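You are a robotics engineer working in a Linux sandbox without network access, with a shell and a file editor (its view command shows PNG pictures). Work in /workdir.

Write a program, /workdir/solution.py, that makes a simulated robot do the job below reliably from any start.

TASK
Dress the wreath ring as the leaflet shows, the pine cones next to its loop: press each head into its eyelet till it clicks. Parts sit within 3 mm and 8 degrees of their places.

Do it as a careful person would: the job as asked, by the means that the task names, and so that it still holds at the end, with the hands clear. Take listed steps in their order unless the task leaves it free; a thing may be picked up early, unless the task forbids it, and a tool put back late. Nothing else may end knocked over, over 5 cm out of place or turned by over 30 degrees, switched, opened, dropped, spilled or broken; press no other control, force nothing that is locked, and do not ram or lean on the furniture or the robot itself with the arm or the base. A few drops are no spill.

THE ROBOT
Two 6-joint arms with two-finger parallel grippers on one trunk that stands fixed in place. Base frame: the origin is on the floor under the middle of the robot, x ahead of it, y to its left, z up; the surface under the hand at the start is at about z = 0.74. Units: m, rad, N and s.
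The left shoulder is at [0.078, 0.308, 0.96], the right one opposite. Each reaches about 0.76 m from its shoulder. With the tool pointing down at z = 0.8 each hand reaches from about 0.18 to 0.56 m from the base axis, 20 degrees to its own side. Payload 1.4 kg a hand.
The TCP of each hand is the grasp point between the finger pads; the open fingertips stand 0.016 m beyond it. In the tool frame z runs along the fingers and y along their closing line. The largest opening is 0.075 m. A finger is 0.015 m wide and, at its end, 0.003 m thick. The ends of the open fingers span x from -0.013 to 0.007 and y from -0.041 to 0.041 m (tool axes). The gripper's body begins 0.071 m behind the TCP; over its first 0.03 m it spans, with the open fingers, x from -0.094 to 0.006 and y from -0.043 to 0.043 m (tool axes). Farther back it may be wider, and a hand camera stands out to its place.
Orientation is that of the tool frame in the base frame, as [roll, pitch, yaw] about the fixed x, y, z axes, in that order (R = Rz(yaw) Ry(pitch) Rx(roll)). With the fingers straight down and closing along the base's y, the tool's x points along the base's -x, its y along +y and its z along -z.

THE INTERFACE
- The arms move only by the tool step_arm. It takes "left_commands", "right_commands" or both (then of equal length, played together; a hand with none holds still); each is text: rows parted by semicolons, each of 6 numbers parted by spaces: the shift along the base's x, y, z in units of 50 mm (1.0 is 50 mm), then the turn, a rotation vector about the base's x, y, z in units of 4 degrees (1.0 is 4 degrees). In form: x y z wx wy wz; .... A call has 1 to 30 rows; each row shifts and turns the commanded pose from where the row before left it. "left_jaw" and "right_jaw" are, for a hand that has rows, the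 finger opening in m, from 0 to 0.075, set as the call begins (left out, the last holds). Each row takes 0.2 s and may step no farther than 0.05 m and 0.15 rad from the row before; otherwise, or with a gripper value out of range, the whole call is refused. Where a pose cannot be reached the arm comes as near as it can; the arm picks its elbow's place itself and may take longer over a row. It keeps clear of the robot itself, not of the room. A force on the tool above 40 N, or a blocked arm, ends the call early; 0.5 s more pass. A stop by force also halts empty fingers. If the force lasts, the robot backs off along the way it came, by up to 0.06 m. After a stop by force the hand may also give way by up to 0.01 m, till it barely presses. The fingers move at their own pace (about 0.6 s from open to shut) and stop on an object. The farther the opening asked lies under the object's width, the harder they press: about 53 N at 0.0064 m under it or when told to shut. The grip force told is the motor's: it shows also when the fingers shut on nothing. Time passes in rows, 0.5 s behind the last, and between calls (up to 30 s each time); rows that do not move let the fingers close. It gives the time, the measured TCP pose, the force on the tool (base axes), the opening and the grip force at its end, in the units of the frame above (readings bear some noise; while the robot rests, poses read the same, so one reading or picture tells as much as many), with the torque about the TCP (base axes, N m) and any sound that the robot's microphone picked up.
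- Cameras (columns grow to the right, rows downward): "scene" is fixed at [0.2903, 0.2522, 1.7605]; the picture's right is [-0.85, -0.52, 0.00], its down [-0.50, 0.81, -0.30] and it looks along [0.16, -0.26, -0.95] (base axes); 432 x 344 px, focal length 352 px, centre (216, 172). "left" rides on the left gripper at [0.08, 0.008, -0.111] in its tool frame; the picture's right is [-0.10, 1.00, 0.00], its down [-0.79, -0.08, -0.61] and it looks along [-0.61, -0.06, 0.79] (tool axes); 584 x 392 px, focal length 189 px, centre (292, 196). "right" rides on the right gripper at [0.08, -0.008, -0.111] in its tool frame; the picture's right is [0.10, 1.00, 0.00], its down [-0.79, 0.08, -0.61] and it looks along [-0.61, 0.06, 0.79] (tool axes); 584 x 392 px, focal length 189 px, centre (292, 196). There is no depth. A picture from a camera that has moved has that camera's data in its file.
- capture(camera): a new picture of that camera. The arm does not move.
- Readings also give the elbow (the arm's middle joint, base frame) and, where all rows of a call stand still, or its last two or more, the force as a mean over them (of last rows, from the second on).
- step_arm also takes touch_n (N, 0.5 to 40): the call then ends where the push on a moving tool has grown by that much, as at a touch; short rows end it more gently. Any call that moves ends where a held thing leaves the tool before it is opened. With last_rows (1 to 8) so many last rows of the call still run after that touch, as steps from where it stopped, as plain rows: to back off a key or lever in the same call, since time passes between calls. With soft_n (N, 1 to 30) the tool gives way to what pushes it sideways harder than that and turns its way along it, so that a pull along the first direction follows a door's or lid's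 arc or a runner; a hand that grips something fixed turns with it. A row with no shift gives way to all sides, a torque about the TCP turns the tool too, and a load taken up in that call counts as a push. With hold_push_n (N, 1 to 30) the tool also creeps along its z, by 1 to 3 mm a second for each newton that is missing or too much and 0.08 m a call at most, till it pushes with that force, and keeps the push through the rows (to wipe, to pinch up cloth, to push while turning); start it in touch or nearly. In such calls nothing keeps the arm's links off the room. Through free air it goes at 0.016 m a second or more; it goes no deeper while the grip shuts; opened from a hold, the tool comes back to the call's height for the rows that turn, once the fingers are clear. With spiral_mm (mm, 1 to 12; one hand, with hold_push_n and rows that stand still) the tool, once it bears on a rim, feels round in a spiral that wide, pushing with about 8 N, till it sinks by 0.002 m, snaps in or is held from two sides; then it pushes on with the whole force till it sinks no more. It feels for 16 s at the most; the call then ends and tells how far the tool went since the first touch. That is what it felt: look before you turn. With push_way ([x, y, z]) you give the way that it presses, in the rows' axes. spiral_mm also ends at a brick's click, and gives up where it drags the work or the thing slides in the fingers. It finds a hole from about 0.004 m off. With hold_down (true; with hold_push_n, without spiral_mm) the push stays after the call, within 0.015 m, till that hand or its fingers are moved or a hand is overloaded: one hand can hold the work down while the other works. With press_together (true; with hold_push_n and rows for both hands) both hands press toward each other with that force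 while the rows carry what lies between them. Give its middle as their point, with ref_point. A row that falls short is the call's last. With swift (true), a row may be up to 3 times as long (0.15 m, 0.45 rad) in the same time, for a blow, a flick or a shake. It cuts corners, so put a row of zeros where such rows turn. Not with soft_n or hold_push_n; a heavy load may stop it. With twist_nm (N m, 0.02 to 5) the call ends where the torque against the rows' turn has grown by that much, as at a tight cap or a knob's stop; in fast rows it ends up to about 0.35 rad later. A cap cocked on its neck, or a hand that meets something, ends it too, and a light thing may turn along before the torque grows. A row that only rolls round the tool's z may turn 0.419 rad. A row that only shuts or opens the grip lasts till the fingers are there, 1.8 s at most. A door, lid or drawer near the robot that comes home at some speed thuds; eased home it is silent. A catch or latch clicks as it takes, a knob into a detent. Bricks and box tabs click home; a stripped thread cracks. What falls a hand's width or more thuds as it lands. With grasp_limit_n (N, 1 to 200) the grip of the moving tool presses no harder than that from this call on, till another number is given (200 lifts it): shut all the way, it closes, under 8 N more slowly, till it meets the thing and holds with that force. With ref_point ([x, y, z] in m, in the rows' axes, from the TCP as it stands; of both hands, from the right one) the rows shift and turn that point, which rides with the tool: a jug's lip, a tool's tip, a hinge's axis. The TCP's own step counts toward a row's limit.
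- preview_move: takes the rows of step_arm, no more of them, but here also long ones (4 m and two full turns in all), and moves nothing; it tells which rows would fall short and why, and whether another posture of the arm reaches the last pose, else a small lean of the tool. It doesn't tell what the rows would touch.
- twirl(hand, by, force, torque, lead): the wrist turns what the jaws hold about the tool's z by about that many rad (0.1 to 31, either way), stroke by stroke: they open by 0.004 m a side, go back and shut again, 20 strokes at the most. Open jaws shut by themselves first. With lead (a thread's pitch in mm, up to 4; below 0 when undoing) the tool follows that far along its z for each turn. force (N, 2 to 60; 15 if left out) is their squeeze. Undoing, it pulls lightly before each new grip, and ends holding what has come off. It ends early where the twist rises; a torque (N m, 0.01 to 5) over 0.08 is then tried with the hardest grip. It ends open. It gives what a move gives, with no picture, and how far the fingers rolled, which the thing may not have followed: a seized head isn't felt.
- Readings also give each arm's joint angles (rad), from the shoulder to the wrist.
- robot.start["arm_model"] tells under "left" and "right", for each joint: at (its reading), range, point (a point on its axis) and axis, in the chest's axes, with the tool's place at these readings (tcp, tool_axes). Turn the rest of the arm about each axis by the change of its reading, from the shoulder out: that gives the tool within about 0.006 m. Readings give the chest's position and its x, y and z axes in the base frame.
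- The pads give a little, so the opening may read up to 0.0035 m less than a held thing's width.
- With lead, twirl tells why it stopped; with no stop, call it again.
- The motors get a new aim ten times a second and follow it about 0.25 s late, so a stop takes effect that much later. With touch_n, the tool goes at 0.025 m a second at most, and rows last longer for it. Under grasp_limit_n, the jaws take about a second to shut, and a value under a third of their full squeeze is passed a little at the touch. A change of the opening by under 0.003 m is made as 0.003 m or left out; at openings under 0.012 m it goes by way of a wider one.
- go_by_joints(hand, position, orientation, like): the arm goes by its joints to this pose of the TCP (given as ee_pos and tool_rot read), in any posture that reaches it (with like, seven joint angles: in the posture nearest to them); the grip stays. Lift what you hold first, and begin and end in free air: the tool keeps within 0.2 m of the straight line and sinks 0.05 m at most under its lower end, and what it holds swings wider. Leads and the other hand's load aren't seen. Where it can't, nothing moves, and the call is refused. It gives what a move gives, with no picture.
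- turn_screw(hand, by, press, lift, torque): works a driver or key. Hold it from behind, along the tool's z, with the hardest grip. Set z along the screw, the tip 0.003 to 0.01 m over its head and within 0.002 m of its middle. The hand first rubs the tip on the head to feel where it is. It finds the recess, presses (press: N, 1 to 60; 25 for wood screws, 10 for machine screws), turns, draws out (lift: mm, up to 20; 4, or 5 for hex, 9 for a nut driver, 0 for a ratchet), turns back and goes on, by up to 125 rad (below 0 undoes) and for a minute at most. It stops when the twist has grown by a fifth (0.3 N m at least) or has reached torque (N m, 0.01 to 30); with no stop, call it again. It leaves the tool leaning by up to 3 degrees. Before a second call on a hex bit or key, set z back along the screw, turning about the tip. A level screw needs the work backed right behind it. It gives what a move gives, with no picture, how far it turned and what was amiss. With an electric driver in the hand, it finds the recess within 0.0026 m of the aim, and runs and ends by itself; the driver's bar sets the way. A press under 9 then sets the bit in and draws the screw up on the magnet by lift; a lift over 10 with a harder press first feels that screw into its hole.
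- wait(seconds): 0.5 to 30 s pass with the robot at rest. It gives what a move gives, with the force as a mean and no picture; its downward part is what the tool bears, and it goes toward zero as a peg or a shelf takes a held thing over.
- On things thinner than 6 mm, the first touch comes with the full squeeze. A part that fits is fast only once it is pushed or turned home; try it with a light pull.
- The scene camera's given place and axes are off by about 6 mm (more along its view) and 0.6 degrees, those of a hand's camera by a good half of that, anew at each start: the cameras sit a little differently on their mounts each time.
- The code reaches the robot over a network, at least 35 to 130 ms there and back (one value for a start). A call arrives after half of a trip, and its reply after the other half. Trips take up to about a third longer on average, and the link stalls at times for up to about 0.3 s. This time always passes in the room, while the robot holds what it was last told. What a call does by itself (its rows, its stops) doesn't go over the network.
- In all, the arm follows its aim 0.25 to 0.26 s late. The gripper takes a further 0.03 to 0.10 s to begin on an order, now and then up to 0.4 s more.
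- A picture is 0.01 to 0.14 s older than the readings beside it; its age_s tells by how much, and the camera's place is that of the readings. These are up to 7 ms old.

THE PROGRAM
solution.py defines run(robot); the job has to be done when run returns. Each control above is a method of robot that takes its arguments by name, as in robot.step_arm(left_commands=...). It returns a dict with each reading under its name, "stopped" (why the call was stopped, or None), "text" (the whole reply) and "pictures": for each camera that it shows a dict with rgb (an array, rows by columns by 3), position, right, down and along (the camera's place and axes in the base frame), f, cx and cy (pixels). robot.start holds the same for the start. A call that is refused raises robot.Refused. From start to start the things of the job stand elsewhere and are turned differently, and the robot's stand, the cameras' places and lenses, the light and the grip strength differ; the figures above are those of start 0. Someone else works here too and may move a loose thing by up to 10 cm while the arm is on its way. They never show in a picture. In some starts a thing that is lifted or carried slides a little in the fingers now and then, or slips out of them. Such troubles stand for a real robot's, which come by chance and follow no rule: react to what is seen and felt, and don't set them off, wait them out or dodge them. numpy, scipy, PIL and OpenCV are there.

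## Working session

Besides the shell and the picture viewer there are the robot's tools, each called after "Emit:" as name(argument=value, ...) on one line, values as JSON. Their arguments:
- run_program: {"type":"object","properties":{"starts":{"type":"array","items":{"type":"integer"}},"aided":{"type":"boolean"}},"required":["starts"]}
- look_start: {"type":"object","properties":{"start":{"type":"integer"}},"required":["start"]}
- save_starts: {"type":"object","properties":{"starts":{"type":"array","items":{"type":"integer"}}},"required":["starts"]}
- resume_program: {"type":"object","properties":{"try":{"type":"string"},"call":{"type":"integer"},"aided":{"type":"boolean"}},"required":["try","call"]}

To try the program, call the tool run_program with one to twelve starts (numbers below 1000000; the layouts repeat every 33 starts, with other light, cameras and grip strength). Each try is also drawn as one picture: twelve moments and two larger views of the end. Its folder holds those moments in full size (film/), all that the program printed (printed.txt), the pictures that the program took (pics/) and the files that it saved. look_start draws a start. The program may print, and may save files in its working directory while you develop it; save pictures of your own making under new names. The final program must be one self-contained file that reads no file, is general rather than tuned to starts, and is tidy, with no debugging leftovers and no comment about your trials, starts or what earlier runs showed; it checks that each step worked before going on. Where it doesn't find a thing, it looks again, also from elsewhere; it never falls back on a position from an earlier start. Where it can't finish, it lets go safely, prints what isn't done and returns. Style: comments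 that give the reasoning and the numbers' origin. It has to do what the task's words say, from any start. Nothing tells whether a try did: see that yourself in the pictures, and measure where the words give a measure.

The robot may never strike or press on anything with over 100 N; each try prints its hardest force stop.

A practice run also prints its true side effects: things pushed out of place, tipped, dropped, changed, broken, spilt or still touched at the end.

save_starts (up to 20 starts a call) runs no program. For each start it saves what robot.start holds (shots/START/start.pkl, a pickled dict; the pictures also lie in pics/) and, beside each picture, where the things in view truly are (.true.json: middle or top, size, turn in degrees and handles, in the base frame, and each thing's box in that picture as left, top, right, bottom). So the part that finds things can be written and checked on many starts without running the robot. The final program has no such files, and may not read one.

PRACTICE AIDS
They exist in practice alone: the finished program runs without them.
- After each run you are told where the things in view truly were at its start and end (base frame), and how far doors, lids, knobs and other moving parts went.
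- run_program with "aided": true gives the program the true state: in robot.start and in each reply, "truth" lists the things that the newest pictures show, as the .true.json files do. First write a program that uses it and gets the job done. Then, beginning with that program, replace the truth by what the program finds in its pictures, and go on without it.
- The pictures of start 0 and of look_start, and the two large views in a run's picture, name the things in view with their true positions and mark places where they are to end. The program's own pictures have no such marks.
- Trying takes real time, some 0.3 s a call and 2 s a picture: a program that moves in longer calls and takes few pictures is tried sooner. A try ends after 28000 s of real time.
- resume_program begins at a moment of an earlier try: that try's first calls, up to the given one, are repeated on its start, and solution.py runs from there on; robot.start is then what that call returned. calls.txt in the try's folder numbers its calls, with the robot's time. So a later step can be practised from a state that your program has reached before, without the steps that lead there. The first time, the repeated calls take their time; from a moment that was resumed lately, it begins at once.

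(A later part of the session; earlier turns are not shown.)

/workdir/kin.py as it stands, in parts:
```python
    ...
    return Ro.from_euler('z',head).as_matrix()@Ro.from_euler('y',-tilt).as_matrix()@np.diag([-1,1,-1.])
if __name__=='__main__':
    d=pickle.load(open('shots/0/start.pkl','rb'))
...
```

View /workdir/v/a.png

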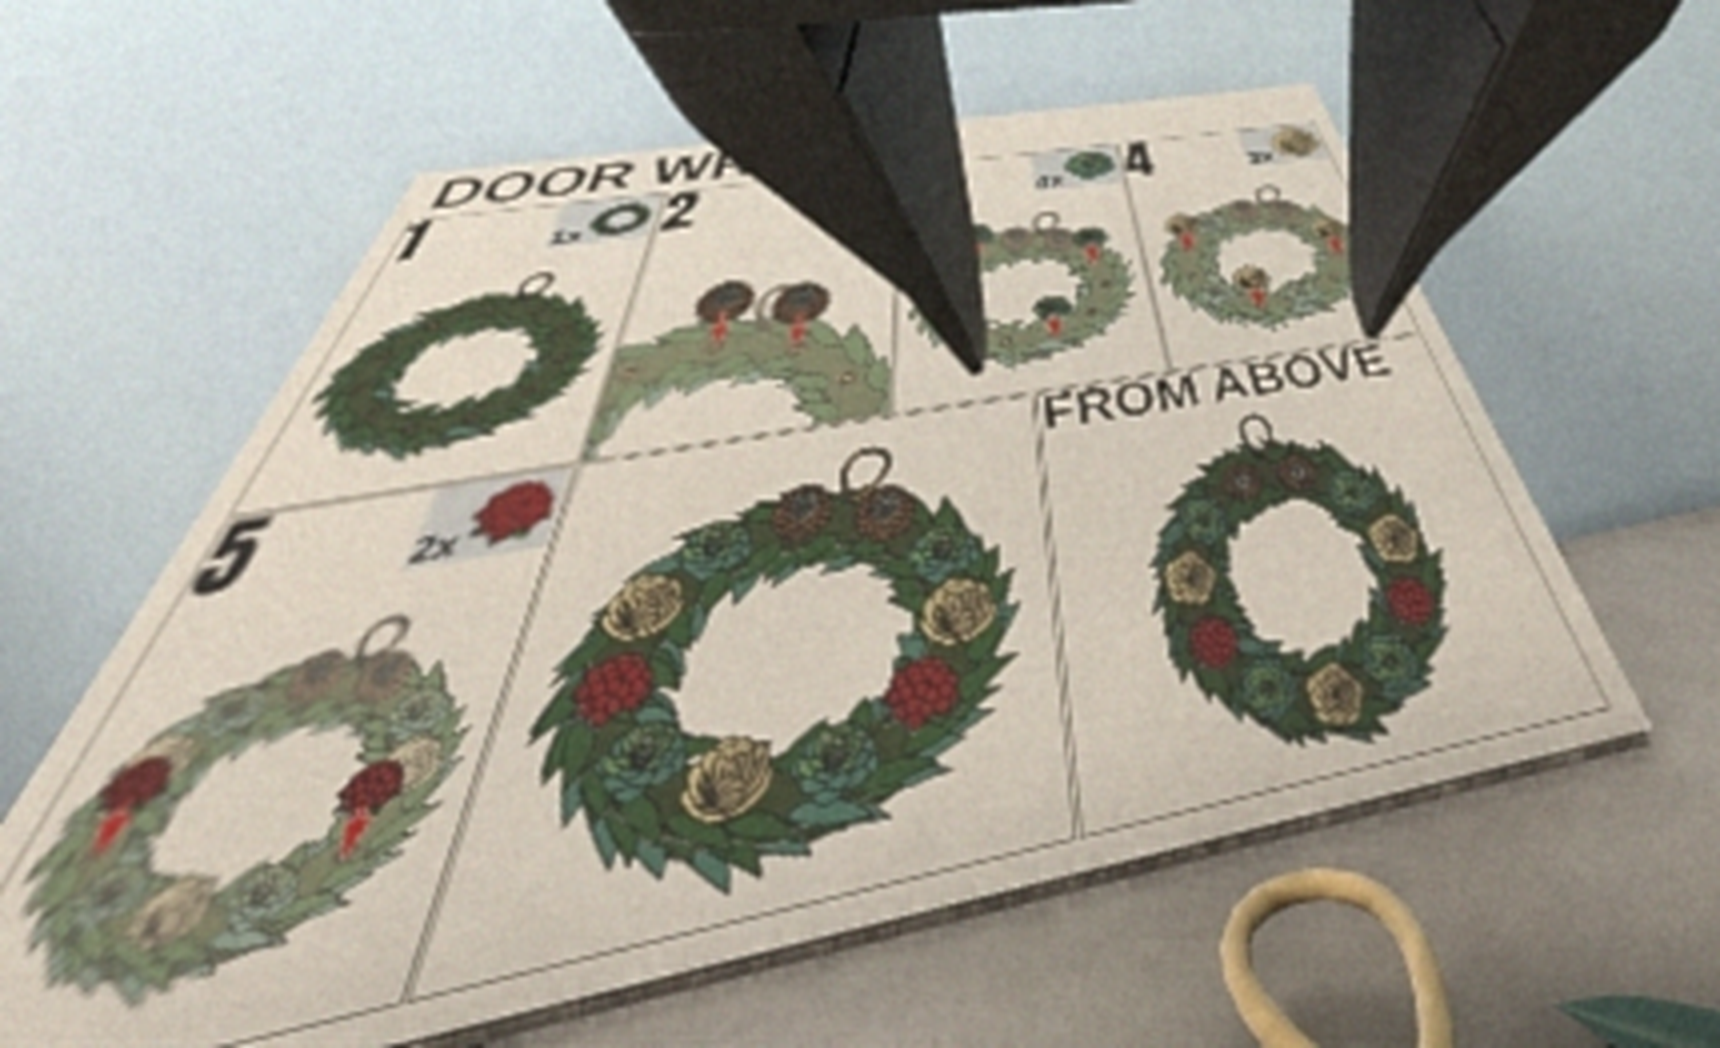

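View /workdir/v/b.png

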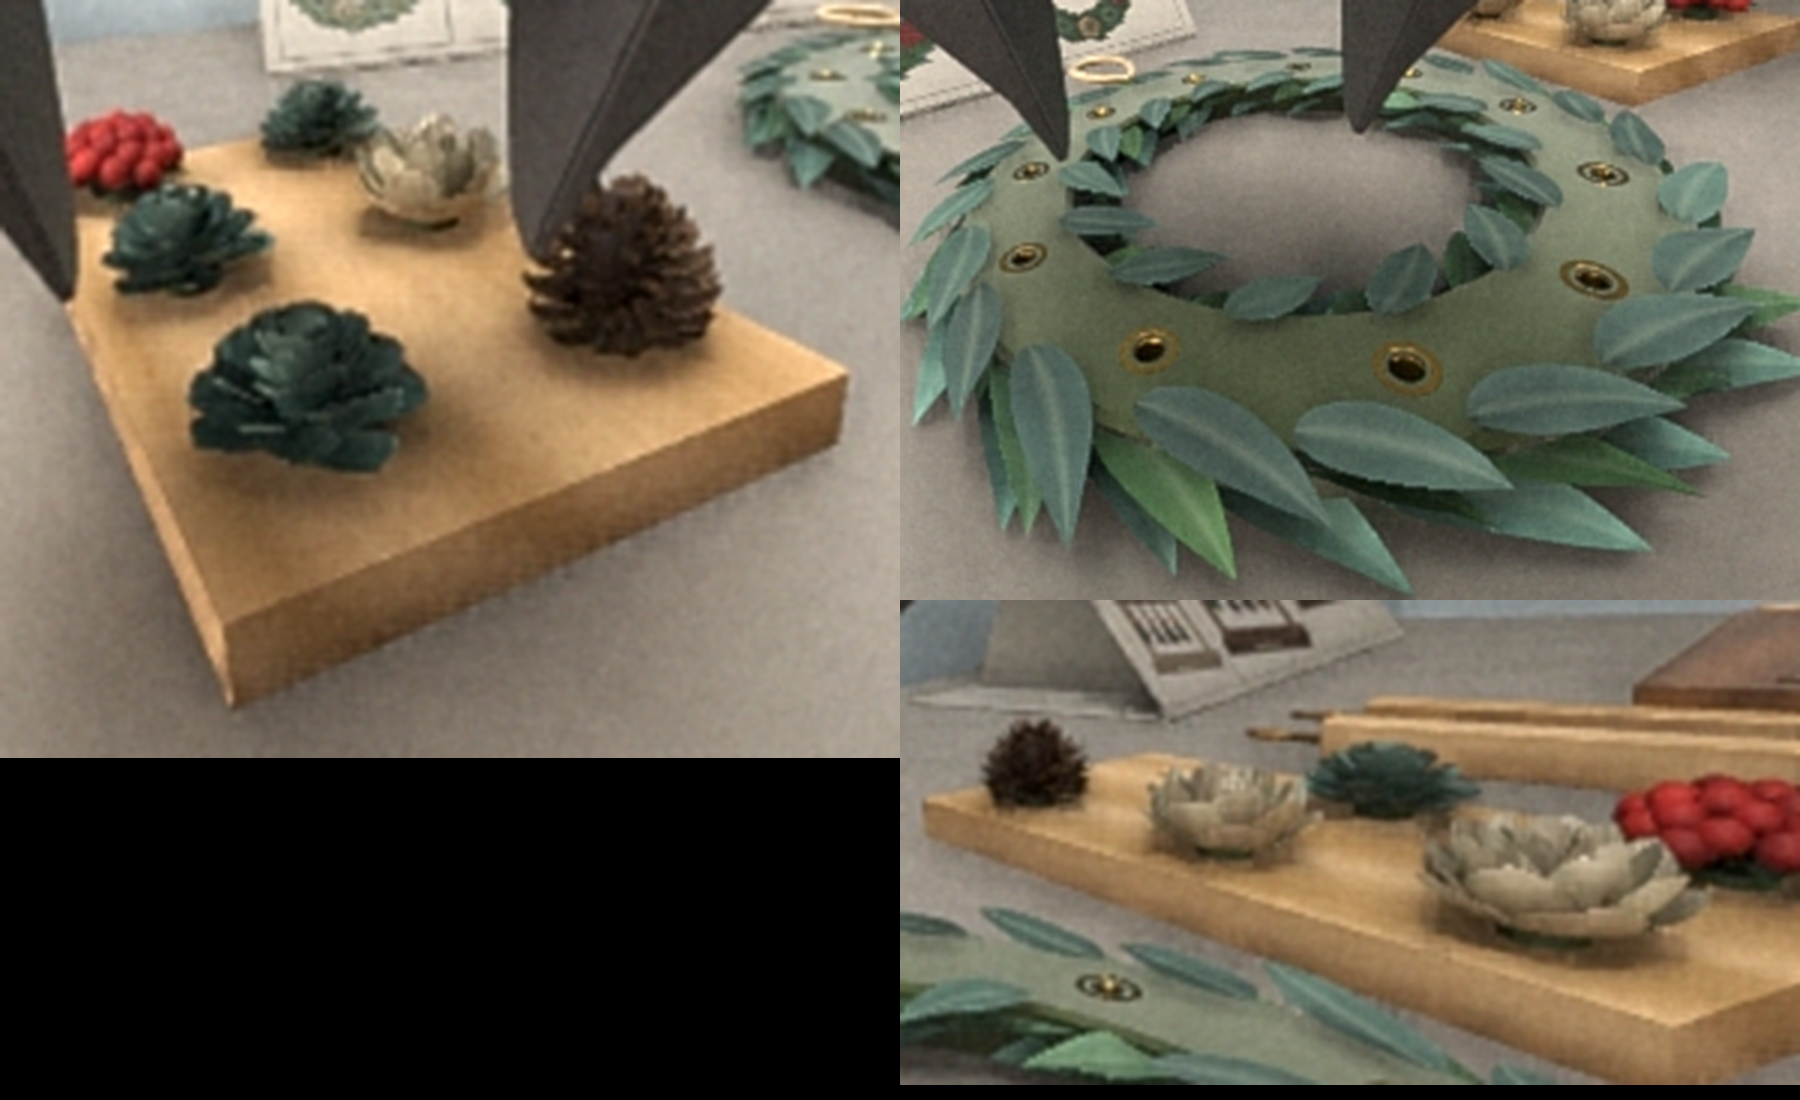

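```bash
cd /workdir; cat > chk.py <<'E'
import json,pickle,numpy as np
from scipy.spatial.transform import Rotation as Ro
from scipy.optimize import least_squares
np.set_printoptions(suppress=True,linewidth=150)
H=('pine cone','cream rose','teal succulent','red berry cluster')
def fit(pic,things,Rt):
    Rc=np.array([pic['right'],pic['down'],pic['along']]).T;p=pic['position']
    P=[];U=[]
    for t in things:
        b=t['box']
        if t['name'] in H and b[0]>1 and b[2]<582 and b[1]>1 and b[3]<390:
            P.append(np.array(t['centre'])+[0,0,0.004]);U.append([(b[0]+b[2])/2,(b[1]+b[3])/2])
    if len(P)<6: return None
    P=np.array(P);U=np.array(U)
    def f(x):
        R=Ro.from_rotvec(x[:3]).as_matrix()@Rc;q=(P-p-x[3:])@R
        return np.r_[(q[:,:2]/q[:,2:]*pic['f']+[pic['cx'],pic['cy']]-U).ravel(),x[3:]/0.01]
    r=least_squares(f,np.zeros(6),loss='soft_l1')
    return np.degrees(r.x[:3]).round(1),(r.x[3:]*1000).round(1),np.median(abs(r.fun)).round(2),len(P)
for i in range(0,16):
    d=pickle.load(open(f'shots/{i}/start.pkl','rb'))
    for h in ['left','right']:
        print(i,h,fit(d['pictures'][h],json.load(open(f'shots/{i}/pics/000_{h}.true.json'))['things'],None))
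log=pickle.load(open('runs/004_start0/log.pkl','rb'))
print(log[1].keys(),str(log[1]['truth'])[:600])
E
python3 chk.py
```

```text
Traceback (most recent call last):
  File "/workdir/chk.py", line 23, in <module>
    print(i,h,fit(d['pictures'][h],json.load(open(f'shots/{i}/pics/000_{h}.true.json'))['things'],None))
              ~~~^^^^^^^^^^^^^^^^^^^^^^^^^^^^^^^^^^^^^^^^^^^^^^^^^^^^^^^^^^^^^^^^^^^^^^^^^^^^^^^^^^^^^^
  File "/workdir/chk.py", line 10, in fit
    b=t['box']
      ~^^^^^^^
KeyError: 'box'
```

```bash
cd /workdir; sed -i "s/b=t\['box'\]/b=t.get('box',[0,0,0,0])/" chk.py; python3 chk.py
```

```text
0 left (array([-0.8,  0.6, -3. ]), array([ 3.3,  2.7, -1. ]), np.float64(0.35), 10)
0 right (array([ 0. , -1. ,  2.4]), array([-5.3, -4.8,  2. ]), np.float64(0.38), 10)
1 left (array([ 0.3,  2.4, -1.7]), array([ 5.6, -4.6, -6.2]), np.float64(0.46), 7)
1 right (array([0.7, 2.9, 2.3]), array([ 3.7, -8.4,  7.9]), np.float64(0.48), 11)
2 left (array([-1.4,  0.6,  1.2]), array([-5.5, -7.6, -4.5]), np.float64(0.55), 6)
2 right (array([-3.7,  2. , -3.5]), array([7.4, 7. , 4.4]), np.float64(0.34), 11)
3 left (array([-4.4, -0.1,  0.8]), array([ 10. ,  -3.5, -18.6]), np.float64(0.92), 8)
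3 right (array([-0.8,  0.2, -0.7]), array([3.1, 0.3, 0.4]), np.float64(0.31), 11)
4 left (array([-0.5, -0.9, -0.9]), array([  2. ,  -1.8, -13.7]), np.float64(0.51), 7)
4 right (array([ 1. ,  1.2, -0.1]), array([ 3. , -3.3,  2.3]), np.float64(0.3), 6)
5 left (array([ 1.6,  0.9, -1.5]), array([ 0.9,  1.6, -5. ]), np.float64(0.51), 11)
5 right (array([-0.4,  2.7,  2.5]), array([11.3, -7.7,  8.2]), np.float64(0.44), 11)
6 left (array([-1.4, -2.3, -0.7]), array([-6.1, -2.9, -4.2]), np.float64(0.68), 11)
6 right (array([ 1.7, -2.7, -3.4]), array([-7.3, 12.6, -2.8]), np.float64(0.49), 9)
7 left (array([ 0.7, -0.9, -1.8]), array([  3.9,   1.4, -11.4]), np.float64(0.39), 6)
7 right None
8 left (array([-1.3, -0.7, -2.6]), array([ 0.4,  3.4, -4.8]), np.float64(0.48), 9)
8 right None
9 left (array([1.8, 0.4, 1.3]), array([ 5.1,  2.6, -0. ]), np.float64(0.32), 10)
9 right None
10 left (array([-2.7,  0.2,  0.3]), array([ 4.5, -5.6, -6. ]), np.float64(0.56), 10)
10 right None
11 left None
11 right (array([-0.6, -1.6, -1. ]), array([-2.6, -4.8, -5.9]), np.float64(0.49), 7)
12 left (array([ 3.6, -1.8, -1.4]), array([ -3.4,   4.5, -12.4]), np.float64(0.52), 10)
12 right (array([ 1.5, -2. ,  2.2]), array([-0.6, -2.9, -3. ]), np.float64(0.44), 11)
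13 left (array([-0.7, -0.8, -3.7]), array([-1.5,  0.9, -2.9]), np.float64(0.49), 9)
13 right (array([ 1.2, -0.4,  0.8]), array([ 5. , -1. , -0.6]), np.float64(0.3), 7)
14 left (array([-1.7, -2.5, -0.3]), array([  7.8,   2.8, -18. ]), np.float64(0.78), 7)
14 right (array([-0.3, -0.1,  0.3]), array([-7.1, -3.2,  6.4]), np.float64(0.52), 11)
15 left None
15 right None
dict_keys(['stopped', 'text', 'taken', 'truth', 'pictures']) [{'name': 'wreath ring', 'centre': [0.534, -0.035, 0.753], 'size': [0.283, 0.312, 0.026], 'yaw': -90.0, 'tilt': 0, 'foot_top_z': [0.74, 0.766]}, {'name': 'cream rose', 'centre': [0.489, 0.241, 0.766], 'size': [0.049, 0.049, 0.045], 'yaw': 37.0, 'tilt': 0, 'foot_top_z': [0.744, 0.789]}, {'name': 'teal succulent', 'centre': [0.393, 0.292, 0.765], 'size': [0.05, 0.05, 0.041], 'yaw': -74.0, 'tilt': 0, 'foot_top_z': [0.744, 0.785]}, {'name': 'red berry cluster', 'centre': [0.459, -0.308, 0.766], 'size': [0.049, 0.049, 0.044], 'yaw': 153.0, 'tilt': 0, 'foot_top_z': [0.744, 0.788]}, {'name': 'cream r
```

```bash
cd /workdir; cat > solution.py <<'E'
import numpy as np, pickle, os, time
from scipy.spatial.transform import Rotation as Ro
def toolR(head,tilt,roll=0):
    return Ro.from_euler('z',head).as_matrix()@Ro.from_euler('y',-tilt).as_matrix()@np.diag([-1,1,-1.])@Ro.from_euler('z',roll).as_matrix()
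def pose(r,h): return np.array(r[h+'_ee_pos']),Ro.from_euler('xyz',r[h+'_tool_rot']).as_matrix()
def run(robot):
    log=[robot.start]
    r=robot.start
    cmd={h:pose(r,h) for h in('left','right')}
    def go(h,p,R,step=0.03,**k):
        p0,R0=cmd[h]; d=np.array(p)-p0; w=Ro.from_matrix(R@R0.T).as_rotvec()
        n=int(max(1,np.ceil(np.linalg.norm(d)/step),np.ceil(np.linalg.norm(w)/0.1)))
        row=' '.join('%.5f'%v for v in np.r_[d/n/0.05,w/n/np.radians(4)])
        r=robot.step_arm(**{h+'_commands':';'.join([row]*n+['0 0 0 0 0 0'])},**k)
        cmd[h]=(np.array(p),R)
        pp,RR=pose(r,h)
        if np.linalg.norm(pp-p)>0.012 or r['stopped']: print('GO',h,np.round(p,4),'err',np.round((pp-p)*1000,1),r['stopped'])
        r['cmd']=cmd[h]; r['hand']=h
        return r
    def cap(c,r):
        r=dict(r); r['pictures']=robot.capture(camera=c)['pictures']; log.append(r); return r
    print(robot.preview_move(left_commands='1 0 0 0 0 0;8 0 0 0 0 0'))
    C=np.array([t for t in r['truth'] if t['name']=='wreath ring'][0]['centre'])
    rng=np.random.default_rng(1)
    for h,s in(('right',-1),('left',1)):
        go(h,[0.33,0.36*s,0.97],toolR(0,0.5))
    for h,s in(('left',1),('right',-1)):
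        for i in range(24):
            head=-s*rng.uniform(0.0,1.2); tilt=rng.uniform(0.15,0.65); z=rng.uniform(0.82,0.92)
            back=rng.uniform(0,0.10)
            p=np.r_[C[:2]-back*np.array([np.cos(head),np.sin(head)])+rng.uniform(-0.03,0.03,2),z]
            sh=np.array([0.06,0.3*s]); d=p[:2]-sh; lim=0.43+0.22*tilt-(0.02 if abs(head+s*0.55)>0.4 else 0)
            if np.linalg.norm(d)>lim: p[:2]=sh+d*lim/np.linalg.norm(d)
            r=go(h,p,toolR(head,tilt,rng.uniform(-0.25,0.25))); cap(h,r)
        for i in range(6):
            p=[rng.uniform(0.4,0.52),s*0.27+rng.uniform(-0.05,0.05),rng.uniform(0.84,0.92)]
            r=go(h,p,toolR(rng.uniform(-0.3,0.3),rng.uniform(0.3,0.6))); cap(h,r)
        go(h,[0.33,0.36*s,0.97],toolR(0,0.5))
    r=robot.capture(camera='scene'); log.append(r)
    pickle.dump(log,open('log.pkl','wb'))
E
```

```text
(no output)
```

Emit:
run_program(starts=[0,2,13], aided=true)

```text
start 0: the program ran to its end; ended at 129 s after 126 calls; force stops 0; side effects: none; picture: runs/005_start0/film.png
truly, at the start (base frame, m): wreath ring middle [0.534, -0.035, 0.753], turned -90.0 degrees; cream rose middle [0.489, 0.241, 0.766], turned 37.0 degrees; teal succulent middle [0.393, 0.292, 0.765], turned -74.0 degrees; red berry cluster middle [0.459, -0.308, 0.766], turned 153.0 degrees; cream rose middle [0.48, -0.235, 0.766], turned 116.0 degrees; teal succulent middle [0.534, -0.329, 0.765], turned -133.0 degrees; pine cone middle [0.414, 0.219, 0.77], turned -37.0 degrees; pine cone middle [0.63, -0.277, 0.77], turned -96.0 degrees; teal succulent middle [0.564, 0.262, 0.765], turned 111.0 degrees; cream rose middle [0.555, -0.256, 0.766], turned -170.0 degrees; red berry cluster middle [0.543, 0.335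, 0.766], turned 74.0 degrees; teal succulent middle [0.468, 0.314, 0.765], turned 0.0 degrees; drilled board middle [0.545, -0.292, 0.749], turned -106.0 degrees; small leaf ring middle [0.488, 0.487, 0.751], turned -44.0 degrees; square post middle [0.514, -0.482, 0.751], turned -90.0 degrees; drilled board middle [0.478, 0.277, 0.749], turned -74.0 degrees
truly, at the end (base frame, m): wreath ring middle [0.581, 0.015, 0.753], turned -88.0 degrees; cream rose middle [0.489, 0.241, 0.766], turned 37.0 degrees; teal succulent middle [0.393, 0.292, 0.765], turned -74.0 degrees; red berry cluster middle [0.459, -0.308, 0.766], turned 153.0 degrees; cream rose middle [0.48, -0.235, 0.766], turned 116.0 degrees; teal succulent middle [0.534, -0.329, 0.765], turned -133.0 degrees; pine cone middle [0.414, 0.219, 0.77], turned -37.0 degrees; pine cone middle [0.63, -0.277, 0.77], turned -96.0 degrees; teal succulent middle [0.564, 0.262, 0.765], turned 111.0 degrees; cream rose middle [0.555, -0.256, 0.766], turned -170.0 degrees; red berry cluster middle [0.543, 0.335, 0.766], turned 74.0 degrees; teal succulent middle [0.468, 0.314, 0.765], turned 0.0 degrees; drilled board middle [0.478, 0.277, 0.749], turned -74.0 degrees; small leaf ring middle [0.488, 0.487, 0.751], turned -44.0 degrees; square post middle [0.514, -0.482, 0.751], turned -90.0 degrees; drilled board middle [0.545, -0.292, 0.749], turned -106.0 degrees
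 fall short': 'row 2 (row 2: joint 4 at its end (1 is at the shoulder); short by 0.33 m and 0.0 rad; no clear posture reaches the last pose from here)', 'truth': [{'name': 'wreath ring', 'centre': [0.534, -0.035, 0.753], 'size': [0.283, 0.312, 0.026], 'yaw': -90.0, 'tilt': 0, 'foot_top_z': [0.74, 0.766]}, {'name': 'cream rose', 'centre': [0.489, 0.241, 0.766], 'size': [0.049, 0.049, 0.045], 'yaw': 37.0, 'tilt': 0, 'foot_top_z': [0.744, 0.789]}, {'name': 'teal succulent', 'centre': [0.393, 0.292, 0.765], 'size': [0.05, 0.05, 0.041], 'yaw': -74.0, 'tilt': 0, 'foot_top_z': [0.744, 0.785]}, {'name': 'red berry cluster', 'centre': [0.459, -0.308, 0.766], 'size': [0.049, 0.049, 0.044], 'yaw': 153.0, 'tilt': 0, 'foot_top_z': [0.744, 0.788]}, {'name': 'cream rose', 'centre': [0.48, -0.235, 0.766], 'size': [0.049, 0.049, 0.045], 'yaw': 116.0, 'tilt': 0, 'foot_top_z': [0.744, 0.789]}, {'name': 'teal succulent', 'centre': [0.534, -0.329, 0.765], 'size': [0.05, 0.05, 0.041], 'yaw': -133.0, 'tilt': 0, 'foot_top_z': [0.744, 0.785]}, {'name': 'pine cone', 'centre': [0.414, 0.219, 0.77], 'size': [0.042, 0.042, 0.052], 'yaw': -37.0, 'tilt': 0, 'foot_top_z': [0.744, 0.796]}, {'name': 'pine cone', 'centre': [0.63, -0.277, 0.77], 'size': [0.042, 0.042, 0.052], 'yaw': -96.0, 'tilt': 0, 'foot_top_z': [0.744, 0.796]}, {'name': 'teal succulent', 'centre': [0.564, 0.262, 0.765], 'size': [0.05, 0.05, 0.041], 'yaw': 111.0, 'tilt': 0, 'foot_top_z': [0.744, 0.785]}, {'name': 'cream rose', 'centre': [0.555, -0.256, 0.766], 'size': [0.049, 0.049, 0.045], 'yaw': -170.0, 'tilt': 0, 'foot_top_z': [0.744, 0.789]}, {'name': 'red berry cluster', 'centre': [0.543, 0.335, 0.766], 'size': [0.049, 0.049, 0.044], 'yaw': 74.0, 'tilt': 0, 'foot_top_z': [0.744, 0.788]}, {'name': 'teal succulent', 'centre': [0.468,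 0.314, 0.765], 'size': [0.05, 0.05, 0.041], 'yaw': 0.0, 'tilt': 0, 'foot_top_z': [0.744, 0.785]}, {'name': 'drilled board', 'centre': [0.545, -0.292, 0.749], 'size': [0.136, 0.224, 0.018], 'yaw': -106.0, 'tilt': 0, 'foot_top_z': [0.74, 0.758]}, {'name': 'small leaf ring', 'centre': [0.488, 0.487, 0.751], 'size': [0.099, 0.092, 0.022], 'yaw': -44.0, 'tilt': 0, 'foot_top_z': [0.74, 0.762]}, {'name': 'square post', 'centre': [0.514, -0.482, 0.751], 'size': [0.022, 0.022, 0.229], 'yaw': -90.0, 'tilt': 90, 'foot_top_z': [0.74, 0.762]}, {'name': 'drilled board', 'centre': [0.478, 0.277, 0.749], 'size': [0.136, 0.224, 0.018], 'yaw': -74.0, 'tilt': 0, 'foot_top_z': [0.74, 0.758]}], 'pictures': {}}

start 2: the program ran to its end; ended at 129 s after 126 calls; force stops 0; side effects: none; picture: runs/005_start2/film.png
truly, at the start (base frame, m): wreath ring middle [0.567, 0.012, 0.753], turned -87.0 degrees; cream rose middle [0.601, 0.249, 0.766], turned 42.0 degrees; teal succulent middle [0.501, 0.293, 0.765], turned -69.0 degrees; red berry cluster middle [0.4, -0.277, 0.766], turned 173.0 degrees; cream rose middle [0.395, -0.201, 0.766], turned 136.0 degrees; teal succulent middle [0.478, -0.272, 0.765], turned -113.0 degrees; pine cone middle [0.528, 0.221, 0.77], turned -32.0 degrees; pine cone middle [0.551, -0.191, 0.77], turned -76.0 degrees; teal succulent middle [0.674, 0.276, 0.765], turned 116.0 degrees; cream rose middle [0.473, -0.196, 0.766], turned -150.0 degrees; red berry cluster middle [0.647, 0.347, 0.766], turned 79.0 degrees; teal succulent middle [0.574, 0.32, 0.765], turned 5.0 degrees; small leaf ring middle [0.488, 0.487, 0.751], turned -44.0 degrees; drilled board middle [0.476, -0.234, 0.749], turned -86.0 degrees; medium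 petal ring middle [0.49, 0.624, 0.754], turned 25.0 degrees; drilled board middle [0.587, 0.284, 0.749], turned -69.0 degrees
truly, at the end (base frame, m): wreath ring middle [0.567, 0.012, 0.753], turned -87.0 degrees; cream rose middle [0.601, 0.249, 0.766], turned 42.0 degrees; teal succulent middle [0.501, 0.293, 0.765], turned -69.0 degrees; red berry cluster middle [0.4, -0.277, 0.766], turned 173.0 degrees; cream rose middle [0.395, -0.201, 0.766], turned 136.0 degrees; teal succulent middle [0.478, -0.272, 0.765], turned -113.0 degrees; pine cone middle [0.528, 0.221, 0.77], turned -32.0 degrees; pine cone middle [0.551, -0.191, 0.77], turned -76.0 degrees; teal succulent middle [0.674, 0.276, 0.765], turned 116.0 degrees; cream rose middle [0.473, -0.196, 0.766], turned -150.0 degrees; red berry cluster middle [0.647, 0.347, 0.766], turned 79.0 degrees; teal succulent middle [0.574, 0.32, 0.765], turned 5.0 degrees; drilled board middle [0.476, -0.234, 0.749], turned -86.0 degrees; small leaf ring middle [0.488, 0.487, 0.751], turned -44.0 degrees; square post middle [0.514, -0.482, 0.751], turned -90.0 degrees; square post middle [0.514, -0.54, 0.751], turned -90.0 degrees
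 fall short': 'row 2 (row 2: joint 4 at its end (1 is at the shoulder); short by 0.283 m and 0.0 rad; no clear posture reaches the last pose from here)', 'truth': [{'name': 'wreath ring', 'centre': [0.567, 0.012, 0.753], 'size': [0.283, 0.312, 0.026], 'yaw': -87.0, 'tilt': 0, 'foot_top_z': [0.74, 0.766]}, {'name': 'cream rose', 'centre': [0.601, 0.249, 0.766], 'size': [0.049, 0.049, 0.045], 'yaw': 42.0, 'tilt': 0, 'foot_top_z': [0.744, 0.789]}, {'name': 'teal succulent', 'centre': [0.501, 0.293, 0.765], 'size': [0.05, 0.05, 0.041], 'yaw': -69.0, 'tilt': 0, 'foot_top_z': [0.744, 0.785]}, {'name': 'red berry cluster', 'centre': [0.4, -0.277, 0.766], 'size': [0.049, 0.049, 0.044], 'yaw': 173.0, 'tilt': 0, 'foot_top_z': [0.744, 0.788]}, {'name': 'cream rose', 'centre': [0.395, -0.201, 0.766], 'size': [0.049, 0.049, 0.045], 'yaw': 136.0, 'tilt': 0, 'foot_top_z': [0.744, 0.789]}, {'name': 'teal succulent', 'centre': [0.478, -0.272, 0.765], 'size': [0.05, 0.05, 0.041], 'yaw': -113.0, 'tilt': 0, 'foot_top_z': [0.744, 0.785]}, {'name': 'pine cone', 'centre': [0.528, 0.221, 0.77], 'size': [0.042, 0.042, 0.052], 'yaw': -32.0, 'tilt': 0, 'foot_top_z': [0.744, 0.796]}, {'name': 'pine cone', 'centre': [0.551, -0.191, 0.77], 'size': [0.042, 0.042, 0.052], 'yaw': -76.0, 'tilt': 0, 'foot_top_z': [0.744, 0.796]}, {'name': 'teal succulent', 'centre': [0.674, 0.276, 0.765], 'size': [0.05, 0.05, 0.041], 'yaw': 116.0, 'tilt': 0, 'foot_top_z': [0.744, 0.785]}, {'name': 'cream rose', 'centre': [0.473, -0.196, 0.766], 'size': [0.049, 0.049, 0.045], 'yaw': -150.0, 'tilt': 0, 'foot_top_z': [0.744, 0.789]}, {'name': 'red berry cluster', 'centre': [0.647, 0.347, 0.766], 'size': [0.049, 0.049, 0.044], 'yaw': 79.0, 'tilt': 0, 'foot_top_z': [0.744, 0.788]}, {'name': 'teal succulent', 'centre': [0.574,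 0.32, 0.765], 'size': [0.05, 0.05, 0.041], 'yaw': 5.0, 'tilt': 0, 'foot_top_z': [0.744, 0.785]}, {'name': 'small leaf ring', 'centre': [0.488, 0.487, 0.751], 'size': [0.099, 0.092, 0.022], 'yaw': -44.0, 'tilt': 0, 'foot_top_z': [0.74, 0.762]}, {'name': 'drilled board', 'centre': [0.476, -0.234, 0.749], 'size': [0.136, 0.224, 0.018], 'yaw': -86.0, 'tilt': 0, 'foot_top_z': [0.74, 0.758]}, {'name': 'medium petal ring', 'centre': [0.49, 0.624, 0.754], 'size': [0.097, 0.091, 0.028], 'yaw': 25.0, 'tilt': 0, 'foot_top_z': [0.74, 0.768]}, {'name': 'drilled board', 'centre': [0.587, 0.284, 0.749], 'size': [0.136, 0.224, 0.018], 'yaw': -69.0, 'tilt': 0, 'foot_top_z': [0.74, 0.758]}], 'pictures': {}}

start 13: the program ran to its end; ended at 132 s after 126 calls; force stops 0; side effects: none; picture: runs/005_start13/film.png
truly, at the start (base frame, m): wreath ring middle [0.545, 0.031, 0.753], turned -86.0 degrees; cream rose middle [0.588, 0.246, 0.766], turned 30.0 degrees; teal succulent middle [0.499, 0.309, 0.765], turned -81.0 degrees; red berry cluster middle [0.415, -0.275, 0.766], turned 137.0 degrees; cream rose middle [0.456, -0.211, 0.766], turned 100.0 degrees; teal succulent middle [0.481, -0.317, 0.765], turned -149.0 degrees; pine cone middle [0.511, 0.234, 0.77], turned -44.0 degrees; pine cone middle [0.587, -0.294, 0.77], turned -112.0 degrees; teal succulent middle [0.665, 0.258, 0.765], turned 104.0 degrees; cream rose middle [0.522, -0.252, 0.766], turned 174.0 degrees; red berry cluster middle [0.654, 0.333, 0.766], turned 67.0 degrees; teal succulent middle [0.576, 0.321, 0.765], turned -7.0 degrees; square post middle [0.514, -0.482, 0.751], turned -90.0 degrees; square post middle [0.514, -0.54, 0.751], turned -90.0 degrees; small leaf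 ring middle [0.488, 0.487, 0.751], turned -44.0 degrees; peg rail middle [0.358, -0.75, 0.751], turned -90.0 degrees
truly, at the end (base frame, m): wreath ring middle [0.545, 0.031, 0.753], turned -86.0 degrees; cream rose middle [0.588, 0.246, 0.766], turned 30.0 degrees; teal succulent middle [0.499, 0.309, 0.765], turned -81.0 degrees; red berry cluster middle [0.415, -0.275, 0.766], turned 137.0 degrees; cream rose middle [0.456, -0.211, 0.766], turned 100.0 degrees; teal succulent middle [0.481, -0.317, 0.765], turned -149.0 degrees; pine cone middle [0.511, 0.234, 0.77], turned -44.0 degrees; pine cone middle [0.587, -0.294, 0.77], turned -112.0 degrees; teal succulent middle [0.665, 0.258, 0.765], turned 104.0 degrees; cream rose middle [0.522, -0.252, 0.766], turned 174.0 degrees; red berry cluster middle [0.654, 0.333, 0.766], turned 67.0 degrees; teal succulent middle [0.576, 0.321, 0.765], turned -7.0 degrees; drilled board middle [0.501, -0.284, 0.749], turned -122.0 degrees; small leaf ring middle [0.488, 0.487, 0.751], turned -44.0 degrees; square post middle [0.514, -0.482, 0.751], turned -90.0 degrees; square post middle [0.514, -0.54, 0.751], turned -90.0 degrees
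 would fall short': 'row 2 (row 2: joint 4 at its end (1 is at the shoulder); short by 0.38 m and 0.0 rad; no clear posture reaches the last pose from here)', 'truth': [{'name': 'wreath ring', 'centre': [0.545, 0.031, 0.753], 'size': [0.283, 0.312, 0.026], 'yaw': -86.0, 'tilt': 0, 'foot_top_z': [0.74, 0.766]}, {'name': 'cream rose', 'centre': [0.588, 0.246, 0.766], 'size': [0.049, 0.049, 0.045], 'yaw': 30.0, 'tilt': 0, 'foot_top_z': [0.744, 0.789]}, {'name': 'teal succulent', 'centre': [0.499, 0.309, 0.765], 'size': [0.05, 0.05, 0.041], 'yaw': -81.0, 'tilt': 0, 'foot_top_z': [0.744, 0.785]}, {'name': 'red berry cluster', 'centre': [0.415, -0.275, 0.766], 'size': [0.049, 0.049, 0.044], 'yaw': 137.0, 'tilt': 0, 'foot_top_z': [0.744, 0.788]}, {'name': 'cream rose', 'centre': [0.456, -0.211, 0.766], 'size': [0.049, 0.049, 0.045], 'yaw': 100.0, 'tilt': 0, 'foot_top_z': [0.744, 0.789]}, {'name': 'teal succulent', 'centre': [0.481, -0.317, 0.765], 'size': [0.05, 0.05, 0.041], 'yaw': -149.0, 'tilt': 0, 'foot_top_z': [0.744, 0.785]}, {'name': 'pine cone', 'centre': [0.511, 0.234, 0.77], 'size': [0.042, 0.042, 0.052], 'yaw': -44.0, 'tilt': 0, 'foot_top_z': [0.744, 0.796]}, {'name': 'pine cone', 'centre': [0.587, -0.294, 0.77], 'size': [0.042, 0.042, 0.052], 'yaw': -112.0, 'tilt': 0, 'foot_top_z': [0.744, 0.796]}, {'name': 'teal succulent', 'centre': [0.665, 0.258, 0.765], 'size': [0.05, 0.05, 0.041], 'yaw': 104.0, 'tilt': 0, 'foot_top_z': [0.744, 0.785]}, {'name': 'cream rose', 'centre': [0.522, -0.252, 0.766], 'size': [0.049, 0.049, 0.045], 'yaw': 174.0, 'tilt': 0, 'foot_top_z': [0.744, 0.789]}, {'name': 'red berry cluster', 'centre': [0.654, 0.333, 0.766], 'size': [0.049, 0.049, 0.044], 'yaw': 67.0, 'tilt': 0, 'foot_top_z': [0.744, 0.788]}, {'name': 'teal succulent', 'centre': [0.576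, 0.321, 0.765], 'size': [0.05, 0.05, 0.041], 'yaw': -7.0, 'tilt': 0, 'foot_top_z': [0.744, 0.785]}, {'name': 'square post', 'centre': [0.514, -0.482, 0.751], 'size': [0.022, 0.022, 0.229], 'yaw': -90.0, 'tilt': 90, 'foot_top_z': [0.74, 0.762]}, {'name': 'square post', 'centre': [0.514, -0.54, 0.751], 'size': [0.022, 0.022, 0.229], 'yaw': -90.0, 'tilt': 90, 'foot_top_z': [0.74, 0.762]}, {'name': 'small leaf ring', 'centre': [0.488, 0.487, 0.751], 'size': [0.099, 0.092, 0.022], 'yaw': -44.0, 'tilt': 0, 'foot_top_z': [0.74, 0.762]}, {'name': 'peg rail', 'centre': [0.358, -0.75, 0.751], 'size': [0.304, 0.056, 0.022], 'yaw': -90.0, 'tilt': 0, 'foot_top_z': [0.74, 0.762]}], 'pictures': {}}
```

```bash
cd /workdir; python3 -c "
from PIL import Image
import pickle
W=Image.new('RGB',(584*3,260*4))
for k,s in enumerate([0,2,13]):
    log=pickle.load(open(f'runs/005_start{s}/log.pkl','rb'))
    print([ [t['centre'][:2] for t in r['truth'] if t['name']=='wreath ring'][0][0] for r in log[:12]])
    for j,i in enumerate([2,5,33,40]):
        r=log[i];W.paste(Image.fromarray(r['pictures'][r['hand']]['rgb']).rotate(180).crop((0,132,584,392)),(k*584,j*260))
W.save('v/a.png')
"
```

```text
[0.534, 0.534, 0.534, 0.534, 0.534, 0.534, 0.534, 0.534, 0.534, 0.534, 0.534, 0.534]
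[0.567, 0.567, 0.567, 0.567, 0.567, 0.567, 0.567, 0.567, 0.567, 0.567, 0.567, 0.567]
[0.545, 0.545, 0.545, 0.545, 0.545, 0.545, 0.545, 0.545, 0.545, 0.545, 0.545, 0.545]
```

View /workdir/v/a.png

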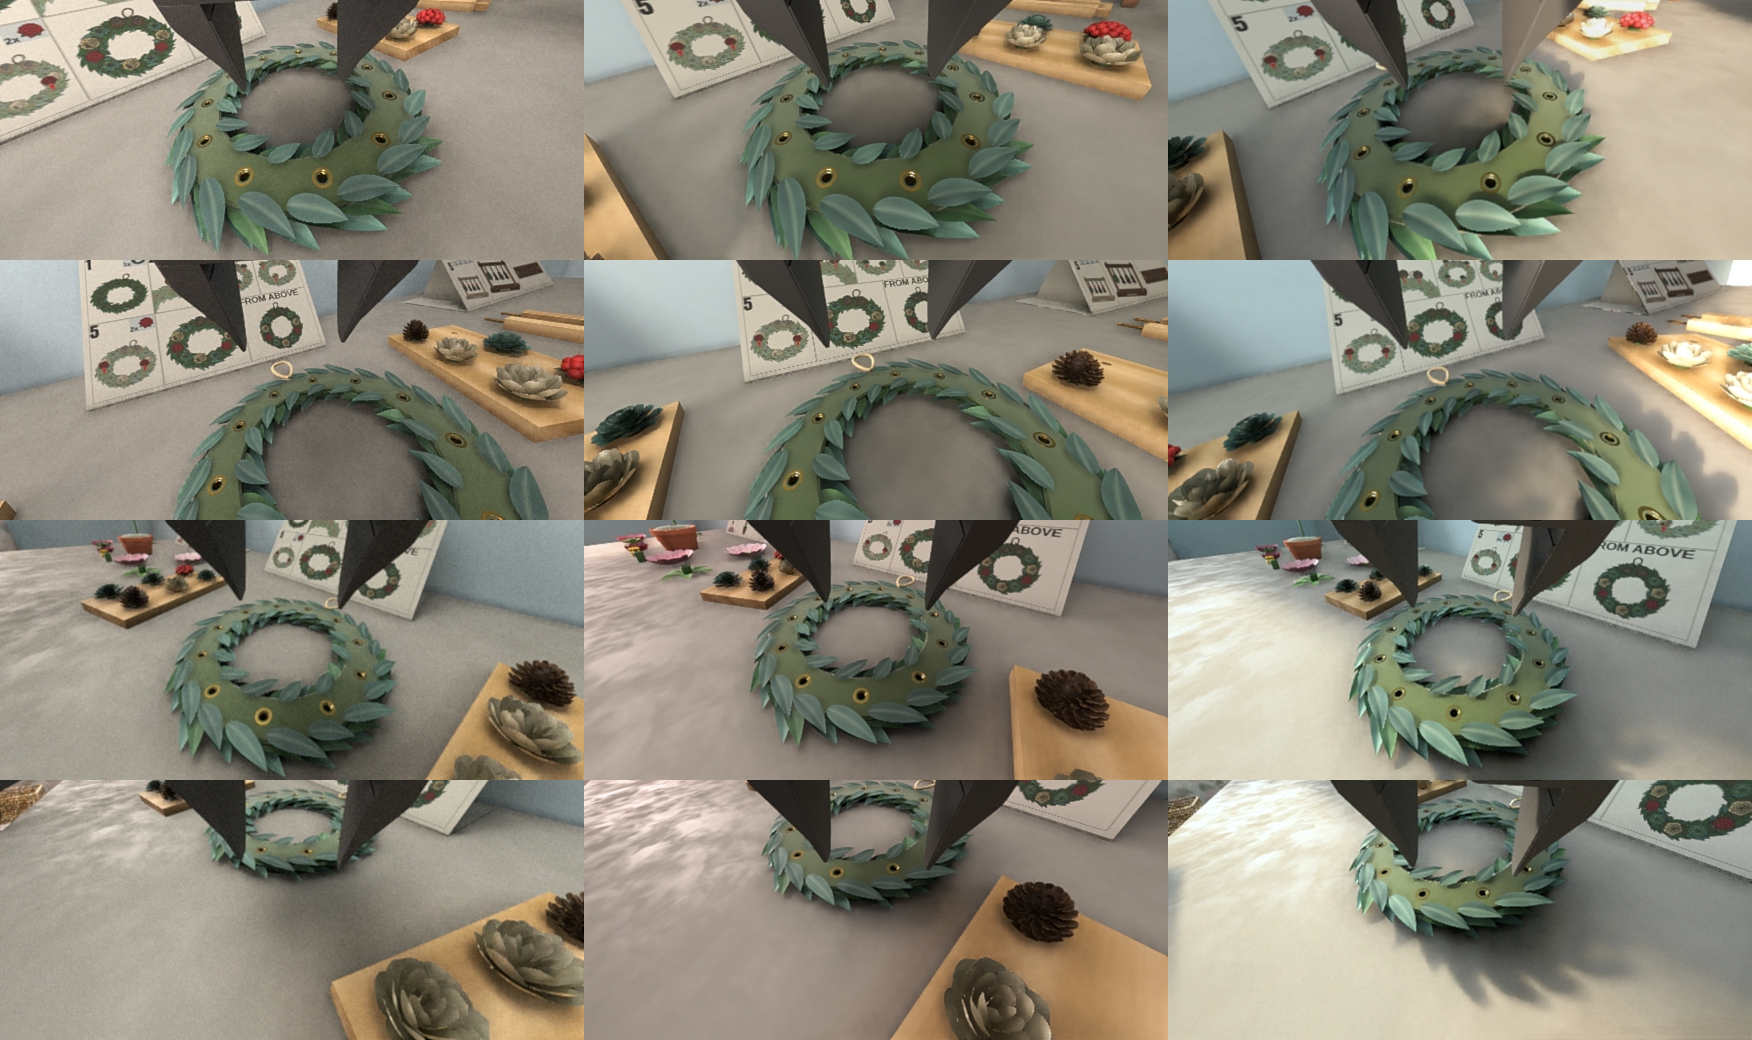

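```bash
cd /workdir; cat > dev1.py <<'E'
import numpy as np, cv2, pickle
from scipy.spatial.transform import Rotation as Ro
from scipy.optimize import least_squares
from scipy import ndimage as ndi
np.set_printoptions(suppress=True,linewidth=170,precision=3)
ZR=0.762
class Cam:
    def __init__(s,pic,p=None,R=None):
        s.rgb=pic['rgb']; s.f=pic['f']; s.c=np.array([pic['cx'],pic['cy']])-0.5
        s.p=np.array(pic['position']) if p is None else p
        s.R=np.array([pic['right'],pic['down'],pic['along']]).T if R is None else R
        u,_,vt=np.linalg.svd(s.R); s.R=u@vt; s.pic=pic
    def moved(s,x): return Cam(s.pic,s.p+x[3:6],Ro.from_rotvec(x[:3]).as_matrix()@s.R)
    def proj(s,P):
        q=(np.asarray(P)-s.p)@s.R
        return q[...,:2]/np.maximum(q[...,2:],1e-3)*s.f+s.c
    def ray(s,u):
        u=np.asarray(u,float); return np.concatenate([(u-s.c)/s.f,np.ones(u.shape[:-1]+(1,))],-1)@s.R.T
    def onplane(s,u,z):
        d=s.ray(u); return s.p+d*((z-s.p[2])/d[...,2:])
    def rect(s,img,c,half,res,z):
        a=np.arange(-round(half/res),round(half/res)+1)*res
        X,Y=np.meshgrid(c[0]+a,c[1]+a,indexing='ij')
        u=s.proj(np.stack([X,Y,np.full_like(X,z)],-1)).astype(np.float32)
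        ok=(u[...,0]>0)&(u[...,0]<img.shape[1]-1)&(u[...,1]>0)&(u[...,1]<img.shape[0]-1)
        return cv2.remap(img,u[...,0],u[...,1],cv2.INTER_CUBIC,borderMode=cv2.BORDER_REPLICATE),ok,a
def disc(r0,r1,res):
    n=int(r1/res)+1; a=np.arange(-n,n+1)*res; r=np.hypot(*np.meshgrid(a,a))
    k=np.clip((r1-r)/res+0.5,0,1)*np.clip((r-r0)/res+0.5,0,1) if r0>0 else np.clip((r1-r)/res+0.5,0,1)
    return (k/k.sum()).astype(np.float32)
def cands(cam,c,half=0.2,res=0.001):
    im=cam.rgb.astype(np.float32)
    top,ok,a=cam.rect(im,c,half,res,ZR); top=np.maximum(top,0)
    F=lambda x,k:cv2.filter2D(x,-1,k)
    d=F(top,disc(0,0.007,res))+4; o=F(top,disc(0.009,0.013,res))+4
    red=lambda x:np.log(x[...,0]/x[...,1])
    sc=red(d)-red(o)
    L=np.log(top+6); rg=cv2.GaussianBlur(L[...,0]-L[...,1],(0,0),1)
    k=disc(0.009,0.013,res); sd=np.sqrt(np.maximum(F(rg*rg,k)-F(rg,k)**2,0))
    sc=sc-0.7*sd
    sc[(red(o)>0.03)|~ok|(np.log(o[...,1]/o[...,2])<0.08)]=0
    pk=(sc==ndi.maximum_filter(sc,15))&(sc>0.03)
    I,J=np.nonzero(pk); o_=np.argsort(-sc[I,J])[:20]; I,J=I[o_],J[o_]
    P=np.c_[c[0]+a[I],c[1]+a[J],np.full(len(I),ZR)]
    return P,sc[I,J],top,sc
if __name__=='__main__':
    W=[]
    for s in [0,2,13]:
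        log=pickle.load(open(f'runs/005_start{s}/log.pkl','rb'));row=[]
        for i in [1,2,3,33,36]:
            r=log[i]; cam=Cam(r['pictures'][r['hand']]); C=[t['centre'] for t in r['truth'] if t['name']=='wreath ring'][0]
            P,sc,top,m=cands(cam,C,0.18)
            top=np.clip(top,0,255).astype(np.uint8).copy()
            for p,q in zip(P,sc):
                cv2.circle(top,(int((p[1]-C[1])*1000+180),int((p[0]-C[0])*1000+180)),10,(255,0,0),1); cv2.putText(top,'%d'%(q*100),(int((p[1]-C[1])*1000+190),int((p[0]-C[0])*1000+180)),0,0.35,(255,255,0))
            row.append(top)
        W.append(np.hstack(row))
    cv2.imwrite('v/a.png',np.vstack(W)[...,::-1])
E
python3 dev1.py
```

```text
(no output)
```

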